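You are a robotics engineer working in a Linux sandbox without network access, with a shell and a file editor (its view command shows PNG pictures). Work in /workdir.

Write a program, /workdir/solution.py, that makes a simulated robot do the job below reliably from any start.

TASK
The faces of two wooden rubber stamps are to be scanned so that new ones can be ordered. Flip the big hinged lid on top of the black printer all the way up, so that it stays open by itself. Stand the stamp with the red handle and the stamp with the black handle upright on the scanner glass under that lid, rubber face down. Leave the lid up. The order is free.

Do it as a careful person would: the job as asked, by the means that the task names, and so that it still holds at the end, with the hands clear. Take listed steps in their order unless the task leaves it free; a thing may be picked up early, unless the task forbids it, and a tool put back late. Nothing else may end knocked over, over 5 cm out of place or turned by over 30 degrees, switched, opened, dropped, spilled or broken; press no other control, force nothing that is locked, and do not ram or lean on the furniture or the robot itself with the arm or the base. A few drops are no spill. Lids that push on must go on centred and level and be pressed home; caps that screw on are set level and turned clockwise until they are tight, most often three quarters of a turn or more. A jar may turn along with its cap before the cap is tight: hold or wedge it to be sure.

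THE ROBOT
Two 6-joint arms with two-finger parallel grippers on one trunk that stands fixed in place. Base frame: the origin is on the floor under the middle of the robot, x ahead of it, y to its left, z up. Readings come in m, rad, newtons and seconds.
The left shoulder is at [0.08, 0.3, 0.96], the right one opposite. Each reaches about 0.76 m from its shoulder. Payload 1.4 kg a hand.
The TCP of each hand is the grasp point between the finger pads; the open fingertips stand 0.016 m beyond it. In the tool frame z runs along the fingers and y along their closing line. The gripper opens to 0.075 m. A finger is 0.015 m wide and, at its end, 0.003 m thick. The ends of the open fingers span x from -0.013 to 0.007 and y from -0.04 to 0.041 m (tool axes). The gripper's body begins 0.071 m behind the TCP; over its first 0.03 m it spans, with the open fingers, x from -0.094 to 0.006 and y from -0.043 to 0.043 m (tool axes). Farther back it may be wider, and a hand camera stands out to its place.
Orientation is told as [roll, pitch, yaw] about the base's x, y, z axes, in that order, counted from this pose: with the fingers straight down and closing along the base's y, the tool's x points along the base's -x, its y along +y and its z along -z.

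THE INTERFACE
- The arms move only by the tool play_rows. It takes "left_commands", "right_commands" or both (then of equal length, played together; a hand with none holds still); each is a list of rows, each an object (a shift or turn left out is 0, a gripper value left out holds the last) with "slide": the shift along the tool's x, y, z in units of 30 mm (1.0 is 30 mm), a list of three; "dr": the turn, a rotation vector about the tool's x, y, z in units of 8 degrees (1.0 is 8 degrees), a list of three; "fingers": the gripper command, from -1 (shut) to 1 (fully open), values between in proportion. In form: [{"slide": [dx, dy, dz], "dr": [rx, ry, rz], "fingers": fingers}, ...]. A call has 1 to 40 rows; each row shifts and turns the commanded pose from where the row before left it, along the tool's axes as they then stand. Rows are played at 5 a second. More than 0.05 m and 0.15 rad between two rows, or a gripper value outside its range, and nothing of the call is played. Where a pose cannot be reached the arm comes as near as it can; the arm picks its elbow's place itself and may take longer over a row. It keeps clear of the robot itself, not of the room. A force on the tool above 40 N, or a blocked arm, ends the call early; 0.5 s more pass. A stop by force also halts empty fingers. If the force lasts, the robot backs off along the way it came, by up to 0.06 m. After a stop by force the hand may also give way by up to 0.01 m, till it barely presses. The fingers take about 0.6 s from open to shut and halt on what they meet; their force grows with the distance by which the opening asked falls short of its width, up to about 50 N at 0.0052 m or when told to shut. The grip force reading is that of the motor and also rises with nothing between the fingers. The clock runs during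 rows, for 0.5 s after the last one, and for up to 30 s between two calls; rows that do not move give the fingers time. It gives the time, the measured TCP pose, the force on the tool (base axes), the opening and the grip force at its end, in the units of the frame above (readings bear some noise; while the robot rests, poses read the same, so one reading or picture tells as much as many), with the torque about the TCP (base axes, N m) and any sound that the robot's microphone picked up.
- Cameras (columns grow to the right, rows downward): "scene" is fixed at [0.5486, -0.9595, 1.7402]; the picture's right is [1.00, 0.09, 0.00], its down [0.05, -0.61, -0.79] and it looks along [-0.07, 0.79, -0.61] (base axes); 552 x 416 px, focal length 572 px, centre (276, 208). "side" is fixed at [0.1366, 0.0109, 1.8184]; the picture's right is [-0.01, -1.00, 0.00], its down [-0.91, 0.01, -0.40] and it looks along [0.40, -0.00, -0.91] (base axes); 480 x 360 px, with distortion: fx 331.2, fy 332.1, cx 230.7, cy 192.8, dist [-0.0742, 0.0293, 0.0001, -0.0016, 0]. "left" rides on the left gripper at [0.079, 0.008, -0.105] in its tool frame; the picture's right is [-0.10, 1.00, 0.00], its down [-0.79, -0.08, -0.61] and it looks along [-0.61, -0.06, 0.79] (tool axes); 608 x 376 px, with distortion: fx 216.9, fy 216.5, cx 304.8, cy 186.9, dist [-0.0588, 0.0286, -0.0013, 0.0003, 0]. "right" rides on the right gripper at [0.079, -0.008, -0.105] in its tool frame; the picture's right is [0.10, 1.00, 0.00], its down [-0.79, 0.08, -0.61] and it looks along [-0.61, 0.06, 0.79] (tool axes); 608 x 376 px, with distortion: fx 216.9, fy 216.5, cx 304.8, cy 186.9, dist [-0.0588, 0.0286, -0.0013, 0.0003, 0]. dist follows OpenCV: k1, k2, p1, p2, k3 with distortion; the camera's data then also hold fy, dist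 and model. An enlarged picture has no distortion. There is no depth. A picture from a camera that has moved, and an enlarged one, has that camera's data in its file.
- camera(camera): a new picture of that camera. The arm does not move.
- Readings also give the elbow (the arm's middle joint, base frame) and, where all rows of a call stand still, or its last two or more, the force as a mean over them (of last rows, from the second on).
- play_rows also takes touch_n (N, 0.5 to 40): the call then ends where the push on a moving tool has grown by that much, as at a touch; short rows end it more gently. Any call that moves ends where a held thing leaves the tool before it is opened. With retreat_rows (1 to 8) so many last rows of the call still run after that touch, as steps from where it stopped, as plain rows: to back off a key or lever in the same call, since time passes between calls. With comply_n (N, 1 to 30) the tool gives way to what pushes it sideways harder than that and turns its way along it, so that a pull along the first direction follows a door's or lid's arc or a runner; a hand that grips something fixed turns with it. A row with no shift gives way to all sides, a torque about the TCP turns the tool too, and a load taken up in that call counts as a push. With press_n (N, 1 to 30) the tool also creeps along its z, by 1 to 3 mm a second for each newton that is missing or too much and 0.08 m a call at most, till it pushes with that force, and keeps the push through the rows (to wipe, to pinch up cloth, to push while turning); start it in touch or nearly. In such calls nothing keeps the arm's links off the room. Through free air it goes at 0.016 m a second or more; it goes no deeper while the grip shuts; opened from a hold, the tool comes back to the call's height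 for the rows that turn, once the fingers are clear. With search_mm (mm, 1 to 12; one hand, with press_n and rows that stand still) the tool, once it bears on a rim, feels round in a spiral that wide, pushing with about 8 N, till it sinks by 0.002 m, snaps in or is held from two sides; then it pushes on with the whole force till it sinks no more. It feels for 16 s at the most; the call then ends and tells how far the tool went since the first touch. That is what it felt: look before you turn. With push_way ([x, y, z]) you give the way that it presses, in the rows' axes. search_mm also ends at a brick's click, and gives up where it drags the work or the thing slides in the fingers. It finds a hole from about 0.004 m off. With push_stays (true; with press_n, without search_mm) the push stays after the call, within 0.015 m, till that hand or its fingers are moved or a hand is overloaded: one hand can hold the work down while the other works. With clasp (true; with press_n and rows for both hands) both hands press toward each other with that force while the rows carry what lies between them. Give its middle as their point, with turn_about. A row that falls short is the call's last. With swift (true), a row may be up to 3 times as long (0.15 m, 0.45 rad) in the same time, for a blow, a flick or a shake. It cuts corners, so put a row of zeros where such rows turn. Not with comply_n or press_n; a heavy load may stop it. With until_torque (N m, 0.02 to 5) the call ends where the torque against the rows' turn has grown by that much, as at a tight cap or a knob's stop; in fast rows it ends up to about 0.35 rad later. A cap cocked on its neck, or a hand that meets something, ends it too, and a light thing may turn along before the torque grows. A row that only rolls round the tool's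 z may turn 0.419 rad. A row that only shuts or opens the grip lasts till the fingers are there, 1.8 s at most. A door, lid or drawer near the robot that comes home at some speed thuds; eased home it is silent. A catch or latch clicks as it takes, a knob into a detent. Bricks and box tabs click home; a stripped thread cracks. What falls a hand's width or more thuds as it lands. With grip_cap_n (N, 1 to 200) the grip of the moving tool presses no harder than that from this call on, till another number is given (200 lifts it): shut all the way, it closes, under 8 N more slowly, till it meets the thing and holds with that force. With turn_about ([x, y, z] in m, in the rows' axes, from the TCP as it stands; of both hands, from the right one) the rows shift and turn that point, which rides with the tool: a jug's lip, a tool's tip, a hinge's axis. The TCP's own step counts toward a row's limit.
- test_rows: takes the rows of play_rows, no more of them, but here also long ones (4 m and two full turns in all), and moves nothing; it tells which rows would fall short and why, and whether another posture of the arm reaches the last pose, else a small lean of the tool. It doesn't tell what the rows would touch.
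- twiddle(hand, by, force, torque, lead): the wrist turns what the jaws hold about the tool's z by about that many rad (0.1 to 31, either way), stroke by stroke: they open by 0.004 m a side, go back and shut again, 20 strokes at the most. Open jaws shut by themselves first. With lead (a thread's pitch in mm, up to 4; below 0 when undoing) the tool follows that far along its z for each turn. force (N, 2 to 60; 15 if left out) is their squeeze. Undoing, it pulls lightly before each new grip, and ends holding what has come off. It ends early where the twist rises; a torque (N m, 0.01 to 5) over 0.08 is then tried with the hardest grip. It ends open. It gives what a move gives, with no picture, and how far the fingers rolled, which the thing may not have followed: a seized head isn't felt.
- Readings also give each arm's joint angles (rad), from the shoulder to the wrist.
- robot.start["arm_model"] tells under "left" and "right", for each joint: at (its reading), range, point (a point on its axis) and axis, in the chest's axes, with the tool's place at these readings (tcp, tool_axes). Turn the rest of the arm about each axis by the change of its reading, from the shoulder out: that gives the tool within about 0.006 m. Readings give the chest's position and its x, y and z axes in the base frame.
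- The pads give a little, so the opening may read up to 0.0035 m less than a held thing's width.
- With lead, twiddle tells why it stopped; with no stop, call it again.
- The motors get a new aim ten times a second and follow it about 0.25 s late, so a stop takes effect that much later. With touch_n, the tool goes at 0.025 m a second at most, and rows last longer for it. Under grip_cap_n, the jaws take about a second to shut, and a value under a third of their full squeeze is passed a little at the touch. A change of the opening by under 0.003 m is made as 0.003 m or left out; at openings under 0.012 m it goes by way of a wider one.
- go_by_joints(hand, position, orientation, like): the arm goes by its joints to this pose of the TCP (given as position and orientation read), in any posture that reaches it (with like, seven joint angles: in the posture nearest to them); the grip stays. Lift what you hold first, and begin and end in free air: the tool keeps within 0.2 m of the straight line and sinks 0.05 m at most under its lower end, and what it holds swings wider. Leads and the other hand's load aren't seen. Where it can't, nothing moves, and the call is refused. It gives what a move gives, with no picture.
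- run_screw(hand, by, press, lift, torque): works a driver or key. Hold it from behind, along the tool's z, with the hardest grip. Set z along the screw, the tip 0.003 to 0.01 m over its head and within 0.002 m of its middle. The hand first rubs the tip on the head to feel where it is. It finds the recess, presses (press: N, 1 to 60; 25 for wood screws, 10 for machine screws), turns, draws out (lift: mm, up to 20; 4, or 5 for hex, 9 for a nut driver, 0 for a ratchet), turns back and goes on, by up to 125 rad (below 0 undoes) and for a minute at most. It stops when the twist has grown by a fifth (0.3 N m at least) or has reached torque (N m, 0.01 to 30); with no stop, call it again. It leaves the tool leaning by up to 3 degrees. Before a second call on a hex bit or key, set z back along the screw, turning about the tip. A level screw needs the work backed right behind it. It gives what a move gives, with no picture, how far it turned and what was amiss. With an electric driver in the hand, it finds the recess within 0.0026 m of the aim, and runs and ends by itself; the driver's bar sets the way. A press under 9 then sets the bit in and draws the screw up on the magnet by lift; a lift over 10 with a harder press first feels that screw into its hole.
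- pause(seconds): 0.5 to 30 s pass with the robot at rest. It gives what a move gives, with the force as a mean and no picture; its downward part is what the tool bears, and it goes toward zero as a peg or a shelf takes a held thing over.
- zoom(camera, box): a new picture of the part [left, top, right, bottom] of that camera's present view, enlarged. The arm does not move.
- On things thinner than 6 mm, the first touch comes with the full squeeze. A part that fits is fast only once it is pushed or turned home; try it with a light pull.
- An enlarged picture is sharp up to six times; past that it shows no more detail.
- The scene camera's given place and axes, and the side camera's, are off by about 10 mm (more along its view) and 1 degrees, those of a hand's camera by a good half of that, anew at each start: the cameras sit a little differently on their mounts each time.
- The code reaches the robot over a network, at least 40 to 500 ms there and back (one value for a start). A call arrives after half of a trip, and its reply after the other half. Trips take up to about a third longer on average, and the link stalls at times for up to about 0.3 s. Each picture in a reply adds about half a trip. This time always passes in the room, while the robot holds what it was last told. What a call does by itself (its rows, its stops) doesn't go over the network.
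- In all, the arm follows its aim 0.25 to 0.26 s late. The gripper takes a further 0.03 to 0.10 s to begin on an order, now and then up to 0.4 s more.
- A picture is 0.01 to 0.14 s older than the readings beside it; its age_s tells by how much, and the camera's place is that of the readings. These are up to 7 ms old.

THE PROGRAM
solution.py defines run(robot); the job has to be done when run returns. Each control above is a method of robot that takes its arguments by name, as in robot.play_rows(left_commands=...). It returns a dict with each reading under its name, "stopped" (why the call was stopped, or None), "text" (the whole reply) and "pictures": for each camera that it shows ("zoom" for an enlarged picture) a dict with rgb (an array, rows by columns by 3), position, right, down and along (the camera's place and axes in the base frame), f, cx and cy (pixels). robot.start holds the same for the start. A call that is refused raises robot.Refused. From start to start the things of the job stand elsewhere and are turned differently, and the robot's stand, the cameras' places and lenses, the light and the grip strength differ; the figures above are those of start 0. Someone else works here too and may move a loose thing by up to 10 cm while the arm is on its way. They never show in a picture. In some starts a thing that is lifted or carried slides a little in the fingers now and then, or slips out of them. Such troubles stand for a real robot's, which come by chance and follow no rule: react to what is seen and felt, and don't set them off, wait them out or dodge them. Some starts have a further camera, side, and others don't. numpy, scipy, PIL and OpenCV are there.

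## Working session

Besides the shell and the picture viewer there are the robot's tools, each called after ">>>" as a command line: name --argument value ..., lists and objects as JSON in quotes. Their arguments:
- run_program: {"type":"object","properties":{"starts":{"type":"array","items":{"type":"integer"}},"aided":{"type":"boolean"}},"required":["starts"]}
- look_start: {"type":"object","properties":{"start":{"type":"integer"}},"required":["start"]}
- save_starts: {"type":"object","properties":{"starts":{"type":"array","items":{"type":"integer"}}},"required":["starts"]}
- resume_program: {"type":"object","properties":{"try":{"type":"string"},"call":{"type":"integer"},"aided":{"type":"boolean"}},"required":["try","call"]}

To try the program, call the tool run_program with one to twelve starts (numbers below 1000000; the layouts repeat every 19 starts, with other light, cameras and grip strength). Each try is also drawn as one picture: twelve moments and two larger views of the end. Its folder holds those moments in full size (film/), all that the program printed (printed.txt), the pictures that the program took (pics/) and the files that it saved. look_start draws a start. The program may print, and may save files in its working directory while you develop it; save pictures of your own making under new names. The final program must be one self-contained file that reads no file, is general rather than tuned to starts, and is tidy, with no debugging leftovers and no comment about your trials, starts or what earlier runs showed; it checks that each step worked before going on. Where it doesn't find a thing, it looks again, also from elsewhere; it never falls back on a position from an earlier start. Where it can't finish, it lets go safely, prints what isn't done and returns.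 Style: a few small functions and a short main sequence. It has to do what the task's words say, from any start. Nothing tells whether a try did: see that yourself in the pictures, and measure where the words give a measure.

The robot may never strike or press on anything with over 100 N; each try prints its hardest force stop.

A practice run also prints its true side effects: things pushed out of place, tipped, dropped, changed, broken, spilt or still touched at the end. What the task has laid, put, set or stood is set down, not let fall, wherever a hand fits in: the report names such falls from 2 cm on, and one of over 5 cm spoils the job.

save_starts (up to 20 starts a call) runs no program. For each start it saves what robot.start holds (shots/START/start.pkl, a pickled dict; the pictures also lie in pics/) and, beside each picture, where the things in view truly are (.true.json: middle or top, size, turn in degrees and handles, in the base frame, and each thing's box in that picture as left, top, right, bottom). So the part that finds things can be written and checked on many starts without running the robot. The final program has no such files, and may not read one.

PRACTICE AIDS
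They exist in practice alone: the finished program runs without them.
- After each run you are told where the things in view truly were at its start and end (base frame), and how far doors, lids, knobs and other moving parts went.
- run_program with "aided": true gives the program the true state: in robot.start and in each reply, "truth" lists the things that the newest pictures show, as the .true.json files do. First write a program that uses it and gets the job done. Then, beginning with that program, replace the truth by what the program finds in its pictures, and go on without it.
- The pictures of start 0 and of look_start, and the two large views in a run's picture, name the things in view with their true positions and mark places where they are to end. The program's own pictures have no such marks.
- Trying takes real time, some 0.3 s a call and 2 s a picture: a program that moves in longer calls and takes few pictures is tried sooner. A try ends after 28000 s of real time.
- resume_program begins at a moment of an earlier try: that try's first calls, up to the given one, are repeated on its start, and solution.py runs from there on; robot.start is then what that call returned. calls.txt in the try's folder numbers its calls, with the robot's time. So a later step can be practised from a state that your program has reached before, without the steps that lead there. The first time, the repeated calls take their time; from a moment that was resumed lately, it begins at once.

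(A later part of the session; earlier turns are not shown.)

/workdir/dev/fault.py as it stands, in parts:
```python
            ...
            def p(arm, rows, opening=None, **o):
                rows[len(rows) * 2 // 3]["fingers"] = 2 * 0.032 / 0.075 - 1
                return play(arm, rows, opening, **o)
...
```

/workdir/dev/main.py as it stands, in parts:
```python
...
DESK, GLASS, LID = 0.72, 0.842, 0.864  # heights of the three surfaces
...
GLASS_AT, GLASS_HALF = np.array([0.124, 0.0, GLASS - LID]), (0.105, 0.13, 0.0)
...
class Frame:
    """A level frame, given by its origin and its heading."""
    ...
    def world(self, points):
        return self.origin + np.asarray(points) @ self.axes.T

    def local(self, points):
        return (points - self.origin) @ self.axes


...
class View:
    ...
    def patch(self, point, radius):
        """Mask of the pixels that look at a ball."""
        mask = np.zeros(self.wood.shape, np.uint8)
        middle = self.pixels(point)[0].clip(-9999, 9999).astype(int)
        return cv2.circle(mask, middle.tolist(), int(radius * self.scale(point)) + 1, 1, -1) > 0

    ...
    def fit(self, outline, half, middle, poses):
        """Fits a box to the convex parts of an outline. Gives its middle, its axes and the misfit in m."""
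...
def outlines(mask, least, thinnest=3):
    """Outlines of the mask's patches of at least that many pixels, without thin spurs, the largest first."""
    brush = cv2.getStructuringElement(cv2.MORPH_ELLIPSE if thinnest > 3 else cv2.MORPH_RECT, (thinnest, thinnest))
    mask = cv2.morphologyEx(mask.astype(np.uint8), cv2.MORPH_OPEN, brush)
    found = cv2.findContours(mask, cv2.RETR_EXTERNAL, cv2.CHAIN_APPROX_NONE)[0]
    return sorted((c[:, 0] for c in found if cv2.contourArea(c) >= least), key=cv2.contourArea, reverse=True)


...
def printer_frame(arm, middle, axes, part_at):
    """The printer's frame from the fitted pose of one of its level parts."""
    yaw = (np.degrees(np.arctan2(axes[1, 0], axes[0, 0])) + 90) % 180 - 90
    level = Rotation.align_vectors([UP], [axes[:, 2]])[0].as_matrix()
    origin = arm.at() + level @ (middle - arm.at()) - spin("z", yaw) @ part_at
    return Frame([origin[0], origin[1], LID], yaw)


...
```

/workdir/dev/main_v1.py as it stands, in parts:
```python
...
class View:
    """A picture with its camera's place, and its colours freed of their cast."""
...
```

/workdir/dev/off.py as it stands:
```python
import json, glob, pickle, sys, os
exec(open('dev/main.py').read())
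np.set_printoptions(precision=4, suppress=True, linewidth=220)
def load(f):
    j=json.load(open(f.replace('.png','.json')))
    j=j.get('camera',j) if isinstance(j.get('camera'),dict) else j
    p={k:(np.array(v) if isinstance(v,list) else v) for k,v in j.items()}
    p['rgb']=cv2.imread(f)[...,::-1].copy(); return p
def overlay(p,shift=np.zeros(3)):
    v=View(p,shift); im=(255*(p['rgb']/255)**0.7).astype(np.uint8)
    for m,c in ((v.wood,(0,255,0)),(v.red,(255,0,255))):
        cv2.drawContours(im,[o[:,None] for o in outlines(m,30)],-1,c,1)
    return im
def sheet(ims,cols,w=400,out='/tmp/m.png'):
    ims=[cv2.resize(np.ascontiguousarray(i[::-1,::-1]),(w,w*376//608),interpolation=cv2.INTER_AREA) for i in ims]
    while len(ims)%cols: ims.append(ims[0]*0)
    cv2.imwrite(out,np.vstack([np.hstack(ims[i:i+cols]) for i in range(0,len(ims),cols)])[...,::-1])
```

```bash
cd /workdir; cp dev/main.py dev/main_v6.py; for r in runs/030_*; do echo "## $r"; grep -h "^!!\|== carry\|== approach False\|== close_in False\|OUT-OF" $r/log.txt | cut -c1-30 | tr '\n' ';'; echo; grep "== measure_stamp" $r/log.txt | grep -v " 1\.  *\]\|0\.9[89]\])))\|None" | sed -E 's/array//g; s/  +/ /g; s/== measure_stamp//' | sort -u | head -3; tail -3 $r/log.txt | grep -o "\(paid\|true\) \[[^|]*" | tail -2 | tr '\n' ' '; echo; done
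```

```text
## runs/030_start57
!! drop red in leg 2;== carry False;!! drop black in leg 4;== carry False;== carry True;
 ([0.83, 0.83], ('red', ([0.3492, 0.2199, 0.7511]), ([-0.82, -0.47, -0.31])))
 ([0.83, 0.83], ('red', ([0.3498, 0.2198, 0.7493]), ([-0.82, -0.47, -0.32])))
paid [0.339, 0.225, 0.739] y28 t110  true [0.619, -0.047, 0.876] y-138 t0 
## runs/030_start58
!! drop black in leg 3;== carry False;!! drop red in leg 1;== carry False;== carry True;
 ([0.74, 0.62], ('black', ([0.5211, 0.2262, 0.721 ]), ([ 0.31, -0.95, 0.06])))
 ([0.75, 0.64], ('black', ([0.5204, 0.2262, 0.7216]), ([ 0.32, -0.95, 0.05])))
 ([0.75, 0.75], ('black', ([0.518 , 0.2263, 0.7404]), ([ 0.34, -0.94, 0.01])))
paid [0.612, -0.095, 0.876] y-65 t0  true [0.532, 0.214, 0.733] y18 t91 
## runs/030_start62
!! drop black in leg 1;== carry False;== carry True;!! drop red in leg 3;== carry False;
 ([0.8, 0.8], ('red', ([0.5611, 0.1392, 0.7167]), ([ 0.97, -0.22, -0.1 ])))
paid [0.61, 0.117, 0.733] y77 t91  true [0.662, -0.032, 0.876] y-115 t0 
## runs/030_start69
!! drop black in leg 1;== carry False;== carry True;!! drop red in leg 3;== carry False;
 ([0.87, 0.86], ('red', ([0.4502, 0.2034, 0.741 ]), ([-0.19, 0.98, 0.06])))
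paid [0.452, 0.216, 0.733] y-170 t91  true [0.575, -0.046, 0.876] y175 t0 
## runs/030_start72
!! drop red in leg 3;== carry False;!! drop black in leg 1;== carry False;== carry True;
 ([0.73, 0.73], ('red', ([0.5315, 0.1822, 0.747 ]), ([-0.1 , -0.99, -0.03])))
 ([0.74, 0.73], ('red', ([0.5397, 0.1646, 0.7447]), ([-0.43, -0.81, 0.39])))
 ([0.74, 0.74], ('red', ([0.5309, 0.1834, 0.7479]), ([-0.09, -1. , -0.04])))
paid [0.528, 0.157, 0.733] y176 t91  true [0.606, -0.092, 0.876] y-65 t0 
## runs/030_start75
!! drop red in leg 3;== carry False;!! drop black in leg 1;== carry False;== carry True;
 ([0.89, 0.6], ('red', ([0.4845, 0.0378, 0.7238]), ([-1. , 0.01, 0.07])))
 ([0.91, 0.53], ('red', ([0.4754, 0.0435, 0.7232]), ([-1. , 0.01, 0.07])))
 ([0.91, 0.65], ('red', ([0.4754, 0.0437, 0.7235]), ([-1. , 0.01, 0.07])))
paid [0.468, 0.026, 0.733] y89 t91  true [0.655, -0.03, 0.876] y118 t0 
```

View /workdir/runs/030_start75/film.png

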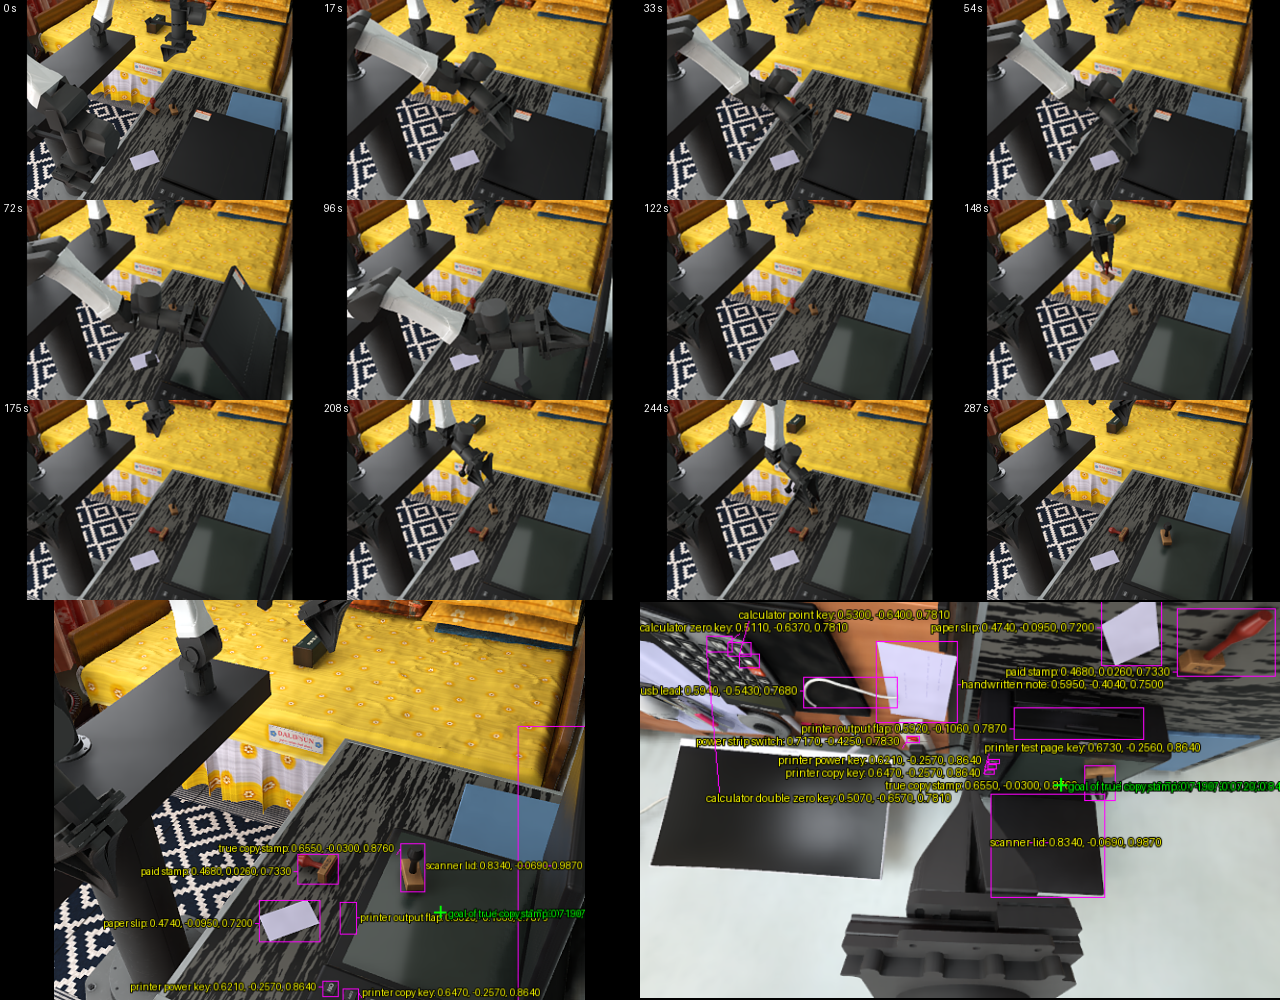

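```bash
cd /workdir; cat > /tmp/t12.py <<'E'
import glob,re,sys,numpy as np
np.set_printoptions(precision=0,suppress=True,linewidth=200)
N=lambda s:np.array(re.findall(r'-?\d+\.?\d*(?:e-?\d+)?',s),float)
for r in sorted(glob.glob(sys.argv[1])):
    T=open(r+'/log.txt').read()
    pf=N(re.search(r'== printer_frame (.*)',T)[1].replace('float64',''))
    piv=[N(x) for x in re.findall(r'piv \[([^]]*)\]',T)]
    out=f"{r[5:]} origin err {1000*(pf[:2]-[piv[0][0]-0.255,piv[0][1]+0.032])} yaw {pf[3]} slid {1000*(piv[-1]-piv[0])}"
    g=piv[-1]+[-0.126,0.032]
    last={n:N(re.findall(n+r' (\[[^]]*\] y-?\d+)',T)[-1]) for n in ('paid','true')}
    for m in re.finditer(r'== plan_spot \(array\(\[([^]]*)\]\), (\d+)\)(?:(?!== plan_spot).)*?== close_in True',T,re.S):
        sp=N(m[1]); p=min(last.values(),key=lambda v:np.linalg.norm(v[:2]-sp[:2])); a=np.radians(p[3])
        ex=np.array([26*abs(np.cos(a))+13*abs(np.sin(a)),26*abs(np.sin(a))+13*abs(np.cos(a))])
        c=1000*(np.array([0.105,0.13])-abs(p[:2]-g))
        out+=f" | t{m[2]} err {1000*(p[:2]-sp[:2])} centre {c} foot {(c-ex).min():.0f}"
    print(out)
E
python /tmp/t12.py 'runs/028_*'; grep -h "printer_frame\|== plan_spot" runs/029_start75/log.txt runs/029_start70/log.txt
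```

```text
028_start50 origin err [10. -2.] yaw -0.0 slid [9. 0.] | t48 err [0. 4.] centre [ 58. 114.] foot 30 | t48 err [-2.  3.] centre [96. 57.] foot 29
028_start57 origin err [6. 1.] yaw -0.3 slid [7. 0.] | t54 err [ 6. -2.] centre [ 56. 110.] foot 28 | t56 err [3. 0.] centre [87. 48.] foot 20
028_start58 origin err [7. 3.] yaw 0.1 slid [8. 0.] | t58 err [1. 2.] centre [ 45. 100.] foot 30 | t60 err [-1.  0.] centre [77. 41.] foot 13
028_start59 origin err [ 2. -6.] yaw -2.2 slid [10.  0.] | t70 err [10.  6.] centre [ 44. 102.] foot 15 | t70 err [9. 5.] centre [85. 47.] foot 32
028_start60 origin err [ 4. -4.] yaw -1.3 slid [7. 0.] | t60 err [4. 5.] centre [ 45. 103.] foot 17 | t60 err [1. 4.] centre [83. 47.] foot 20
028_start61 origin err [ 5. -3.] yaw -1.4 slid [9. 0.] | t70 err [8. 1.] centre [ 45. 103.] foot 17 | t70 err [ 4. -4.] centre [83. 51.] foot 24
028_start62 origin err [17.  5.] yaw 0.2 slid [8. 0.] | t64 err [-14.   1.] centre [36. 94.] foot 13 | t66 err [-8. -0.] centre [82. 37.] foot 10
028_start63 origin err [12. -1.] yaw 1.6 slid [10. -1.] | t54 err [7. 8.] centre [59. 99.] foot 34 | t56 err [ 5. 11.] centre [89. 35.] foot 20
028_start64 origin err [ 9. -5.] yaw 0.7 slid [9. 0.] | t54 err [ 8. 13.] centre [ 58. 100.] foot 42 | t56 err [ 6. 10.] centre [89. 43.] foot 17
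028_start65 origin err [ 7. -6.] yaw -1.1 slid [9. 1.] | t70 err [11.  3.] centre [ 50. 105.] foot 28 | t70 err [8. 4.] centre [88. 47.] foot 27
028_start66 origin err [-3. -9.] yaw -4.8 slid [10.  0.] | t62 err [ 5. 15.] centre [36. 99.] foot 11 | t68 err [ 9. 10.] centre [88. 50.] foot 25
028_start67 origin err [6. 1.] yaw -1.3 slid [10.  0.] | t62 err [-2. -7.] centre [ 36. 107.] foot 16 | t64 err [-0. -2.] centre [79. 45.] foot 17
== printer_frame (array([ 0.6002, -0.0655,  0.864 ]), np.float64(1.9))
== plan_spot (array([ 0.6642, -0.0334,  0.842 ]), 62)
== plan_spot (array([0.7023, 0.0259, 0.842 ]), 66)
== printer_frame (array([ 0.5471, -0.1235,  0.864 ]), np.float64(3.4))
== plan_spot (array([ 0.6125, -0.0918,  0.842 ]), 60)
== plan_spot (array([ 0.649 , -0.0315,  0.842 ]), 60)
```

```bash
cd /workdir; cat > /tmp/t13.py <<'E'
exec(open('dev/off.py').read())
ims=[]
for r in sorted(glob.glob('runs/029_*')):
    fs=sorted(glob.glob(r+'/pics/*_left.png')); p=load(fs[-1]); ims.append((255*(p['rgb']/255)**0.6).astype(np.uint8))
sheet(ims,3,420)
E
python /tmp/t13.py; ls runs/029_start75/pics | tail -12
```

```text
162_zoom.json
162_zoom.png
170_left.json
170_left.png
171_zoom.json
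171_zoom.png
186_left.json
186_left.png
187_zoom.json
187_zoom.png
188_zoom.json
188_zoom.png
```

View /tmp/m.png

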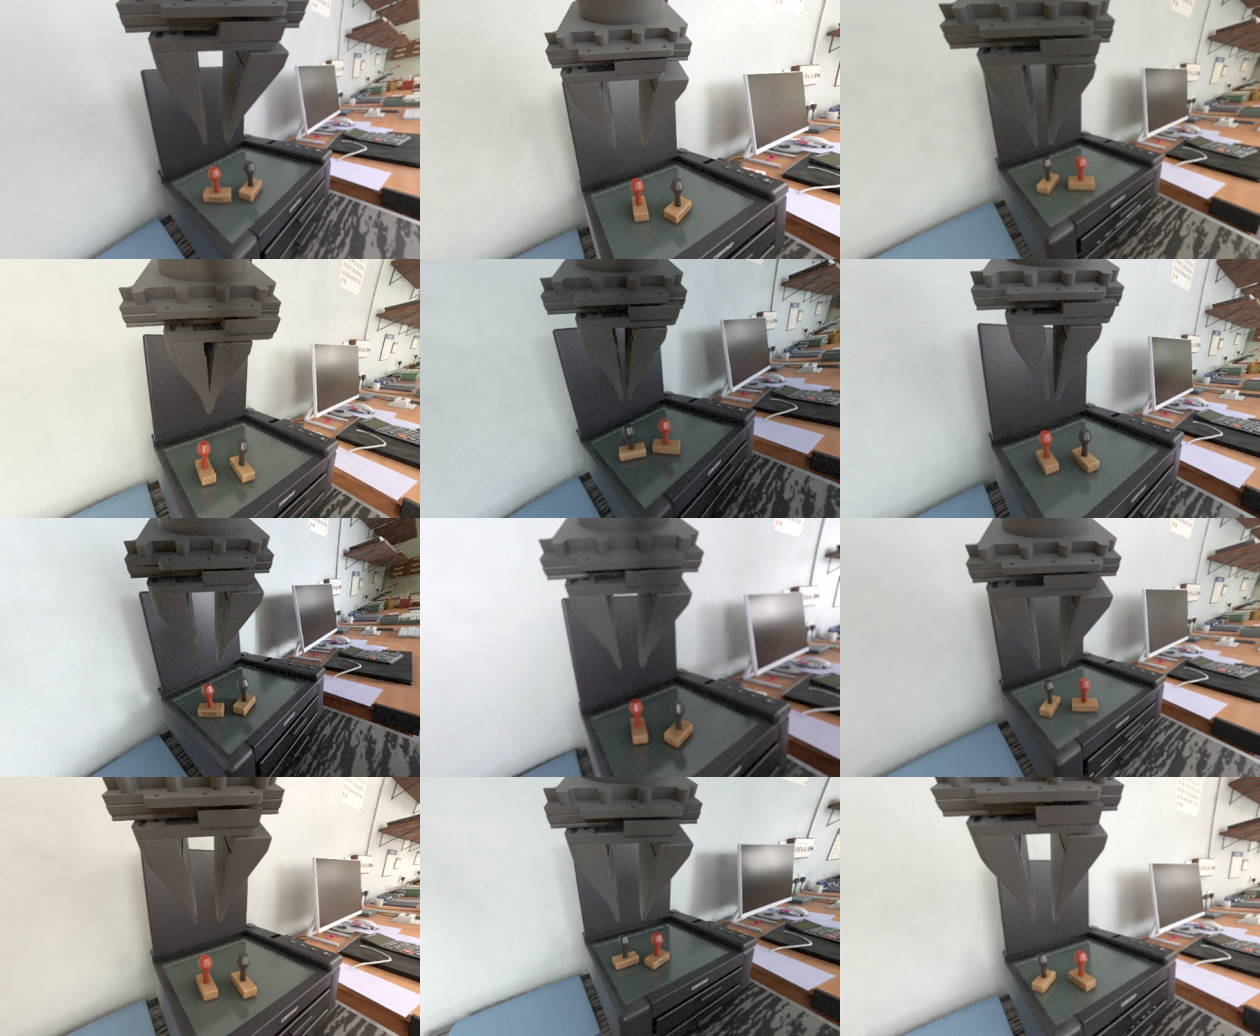

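```bash
cd /workdir; grep -n -i "def .*glass" -A16 dev/main_v1.py | head -40; cat > /tmp/t14.py <<'E'
exec(open('dev/off.py').read())
ims=[]
for r in sorted(glob.glob('runs/029_*')):
    fs=sorted(glob.glob(r+'/pics/*_left.png')); p=load(fs[-1]); v=View(p,np.zeros(3))
    rgb=cv2.GaussianBlur(v.rgb,(0,0),1.2); red,green,blue=rgb.transpose(2,0,1)
    g=np.log(green/red)*0.5+0.5*np.log(green/blue)
    im=cv2.applyColorMap((128+g*800).clip(0,255).astype(np.uint8),cv2.COLORMAP_JET)[...,::-1]
    ims.append(im)
sheet(ims,3,420)
E
python /tmp/t14.py
```

```text
388:def survey_glass(arm, printer, spots):
389-    """The stamps that stand on the glass, by colour."""
390-    place = np.mean(spots, axis=0) + TO_FACE * UP
391-    yaw = arm.bearing(place)
392-    arm.move(place - 0.11 * heading(yaw) + 0.18 * UP, aim(yaw, 33), opening=0)
393-    return {s.colour: s for s in stamps_in_view(arm, place, 0.2)}
394-
395-
396-def lid_stands(arm, printer):
397-    """Whether the upright lid is seen, dark before the wall."""
398-    upper = printer.world([HINGE - 0.02, 0.08, 0.18])
399-    arm.move([0.42, 0.28, 1.05], aim(arm.bearing(upper) + 18, 58), opening=0)
400-    view = arm.look()
401-    return np.median(view.rgb[view.patch(upper, 0.02)]) < 0.5 * np.percentile(view.rgb, 70)
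402-
403-
404-# ---------------------------------------------------------------- the lid
```

View /tmp/m.png

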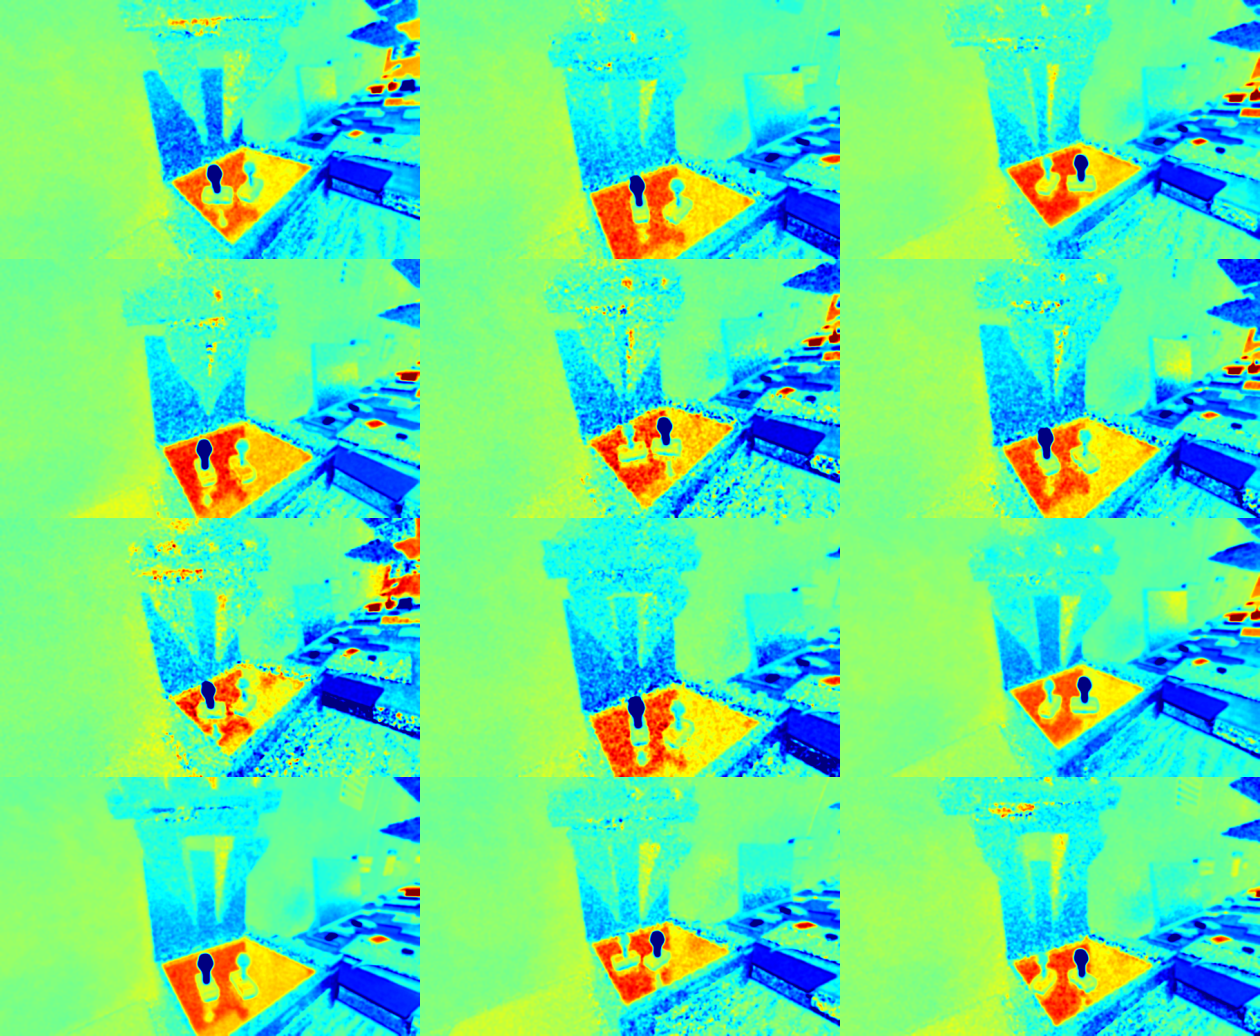

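```bash
cd /workdir; cat > /tmp/t15.py <<'E'
exec(open('dev/off.py').read())
import re
np.set_printoptions(precision=1,suppress=True,linewidth=200)
N=lambda s:np.array(re.findall(r'-?\d+\.?\d*(?:e-?\d+)?',s),float)
class A:
    def __init__(s,p): s.p=p
    def at(s): return s.p
EA=[];EB=[]
for r in sorted(glob.glob('runs/02[89]_*')):
    T=open(r+'/log.txt').read()
    pf=N(re.search(r'== printer_frame (.*)',T)[1].replace('float64','')); printer=Frame(pf[:3],pf[3])
    shift=N(re.search(r'== calibrate_camera (.*)',T)[1])/1000
    at=N(re.findall(r'\nstand_by:\d+ t\d+ \[([^]]*)\]',T)[-1])
    fs=sorted(glob.glob(r+'/pics/*_left.png')); p=load(fs[-1]); view=View(p,shift)
    middle=printer.world(GLASS_AT)
    red, green, blue = cv2.GaussianBlur(view.rgb,(0,0),1.0).transpose(2,0,1)
    tint = np.log(green ** 2 / (red * blue))
    lvl=np.median(tint[view.patch(middle, 0.06)])
    mask = (tint > 0.5 * lvl) & view.patch(middle, 0.22)
    outline = outlines(mask, 2000, 7)[0]
    m, axes, misfit = view.fit(outline, GLASS_HALF, middle, [printer.axes])
    g=printer_frame(A(at), m, axes, GLASS_AT)
    out=f"{r[5:]} lvl {lvl:.2f} misfit {misfit*1000:.2f} z {1000*(m[2]-GLASS):.0f} up {np.degrees(axes[:2,2])} yaw {pf[3]} -> {g.yaw:.1f} d {1000*(g.origin-printer.origin)[:2]}"
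    piv=[N(x) for x in re.findall(r'piv \[([^]]*)\]',T)]
    if piv:
        G=piv[-1]+[-0.126,0.032]
        last={n:N(re.findall(n+r' (\[[^]]*\] y-?\d+)',T)[-1]) for n in ('paid','true')}
        for mm in re.finditer(r'== plan_spot \(array\(\[([^]]*)\]\), (\d+)\)(?:(?!== plan_spot).)*?== close_in True',T,re.S):
            sp=N(mm[1]); q=min(last.values(),key=lambda v:np.linalg.norm(v[:2]-sp[:2]))
            ea=1000*(q[:2]-G-(printer.local(sp)-GLASS_AT)[:2]); eb=1000*(q[:2]-G-(g.local(sp)-GLASS_AT)[:2]); EA.append(ea); EB.append(eb)
            out+=f" | {ea} {eb}"
    print(out)
print(np.mean(EA,0),np.std(EA,0),np.mean(EB,0),np.std(EB,0))
E
python /tmp/t15.py
```

```text
028_start50 lvl 0.11 misfit 0.69 z 4 up [-0.6  0.5] yaw -0.0 -> -0.1 d [5.2 3.6] | [-3.8  1.8] [1.4 5.2] | [-5.8  0.8] [-0.4  4.1]
028_start57 lvl 0.08 misfit 0.65 z 13 up [0.6 3.3] yaw -0.3 -> -1.5 d [3.6 6.3] | [ 0.9 -1. ] [4.7 3.9] | [-1.8  0.8] [3.3 5. ]
028_start58 lvl 0.09 misfit 0.82 z 13 up [1.6 2.7] yaw 0.1 -> 0.3 d [2.5 1.8] | [-5.5  4.6] [-3.1  6.7] | [-7.3  3.4] [-5.2  5.6]
028_start59 lvl 0.10 misfit 0.92 z 11 up [-3.3 -1.3] yaw -2.2 -> -1.9 d [2.  2.3] | [-2. -2.] [-0.2  0.7] | [-1. -5.] [ 0.5 -2.1]
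028_start60 lvl 0.09 misfit 0.81 z 15 up [-2.4 -0.5] yaw -1.3 -> -0.6 d [2.7 1.4] | [-3.3 -0.7] [-0.9  1.5] | [-5.3 -2.7] [-3.7  0.1]
028_start61 lvl 0.08 misfit 0.77 z 2 up [ 0.4 -0.3] yaw -1.4 -> -0.9 d [5.  1.8] | [-1. -3.] [ 3.7 -0.6] | [-3.  -9.1] [ 1.2 -6.3]
028_start62 lvl 0.08 misfit 0.89 z -26 up [ 2.7 -2.2] yaw 0.2 -> 0.5 d [ 6.8 -0.8] | [-10.   6.] [-3.4  5.6] | [-4.   5.1] [2.3 4.8]
028_start63 lvl 0.09 misfit 0.66 z -1 up [ 0.8 -0.5] yaw 1.6 -> 1.7 d [6.5 0.6] | [ 4.1 10.1] [10.6 10.5] | [ 0.3 13.8] [ 6.7 14.3]
028_start64 lvl 0.09 misfit 0.77 z 16 up [-1.7  0.8] yaw 0.7 -> -0.1 d [5.9 4.6] | [2.9 9.1] [ 9.1 12.7] | [0.2 5.8] [7.2 8.9]
028_start65 lvl 0.07 misfit 0.94 z 20 up [-1.3  1.9] yaw -1.1 -> -0.3 d [3.6 1.4] | [ 4.  -5.1] [ 7.2 -2.7] | [ 2. -5.] [ 4.4 -2.1]
028_start66 lvl 0.10 misfit 0.75 z 13 up [-4.6 -3.1] yaw -4.8 -> -4.7 d [6.3 0.3] | [-9.9  1.1] [-3.7  2. ] | [-1.9 -8. ] [ 4.1 -6.9]
028_start67 lvl 0.11 misfit 0.94 z -6 up [0.7 0.6] yaw -1.3 -> -1.4 d [6.4 0.3] | [-10.   -7.1] [-3.6 -6.7] | [-6.9 -3.1] [-0.5 -2.7]
029_start1001 lvl 0.06 misfit 0.70 z 20 up [0.8 5.2] yaw 3.1 -> 2.6 d [8.9 4.4]
029_start1002 lvl 0.09 misfit 0.61 z -9 up [3.3 1.7] yaw -1.7 -> -3.1 d [3.4 8.3]
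029_start1003 lvl 0.10 misfit 0.67 z 26 up [-2.9  2.9] yaw -2.0 -> -2.3 d [3.8 3.3]
029_start1004 lvl 0.13 misfit 0.74 z 6 up [-0.3 -2.1] yaw 0.6 -> 0.5 d [5.8 1.9]
029_start68 lvl 0.08 misfit 1.25 z 29 up [-0.1  6.7] yaw 3.9 -> 4.1 d [6.3 3.7]
029_start69 lvl 0.09 misfit 0.65 z 1 up [ 0.2 -0.5] yaw 1.2 -> 1.1 d [2.  2.7]
029_start70 lvl 0.09 misfit 1.19 z 22 up [0.6 5.7] yaw 3.4 -> 2.7 d [8.1 5.9]
029_start71 lvl 0.09 misfit 1.09 z -8 up [4.5 0.3] yaw -1.4 -> -0.9 d [-0.3 -0.5]
029_start72 lvl 0.08 misfit 0.62 z 23 up [-1.9  2.4] yaw -2.1 -> -1.4 d [5.8 0. ]
029_start73 lvl 0.10 misfit 0.50 z 3 up [-0.2 -0.9] yaw 0.2 -> 0.1 d [7.5 2.6]
029_start74 lvl 0.10 misfit 0.78 z 31 up [-3.5  1.9] yaw 2.3 -> 1.9 d [4.1 5.5]
029_start75 lvl 0.08 misfit 0.73 z -18 up [ 2.9 -1.1] yaw 1.9 -> 2.8 d [ 0.4 -2.9]
[-2.8  0.4] [4.1 5.8] [1.7 2.6] [4.3 5.7]
```

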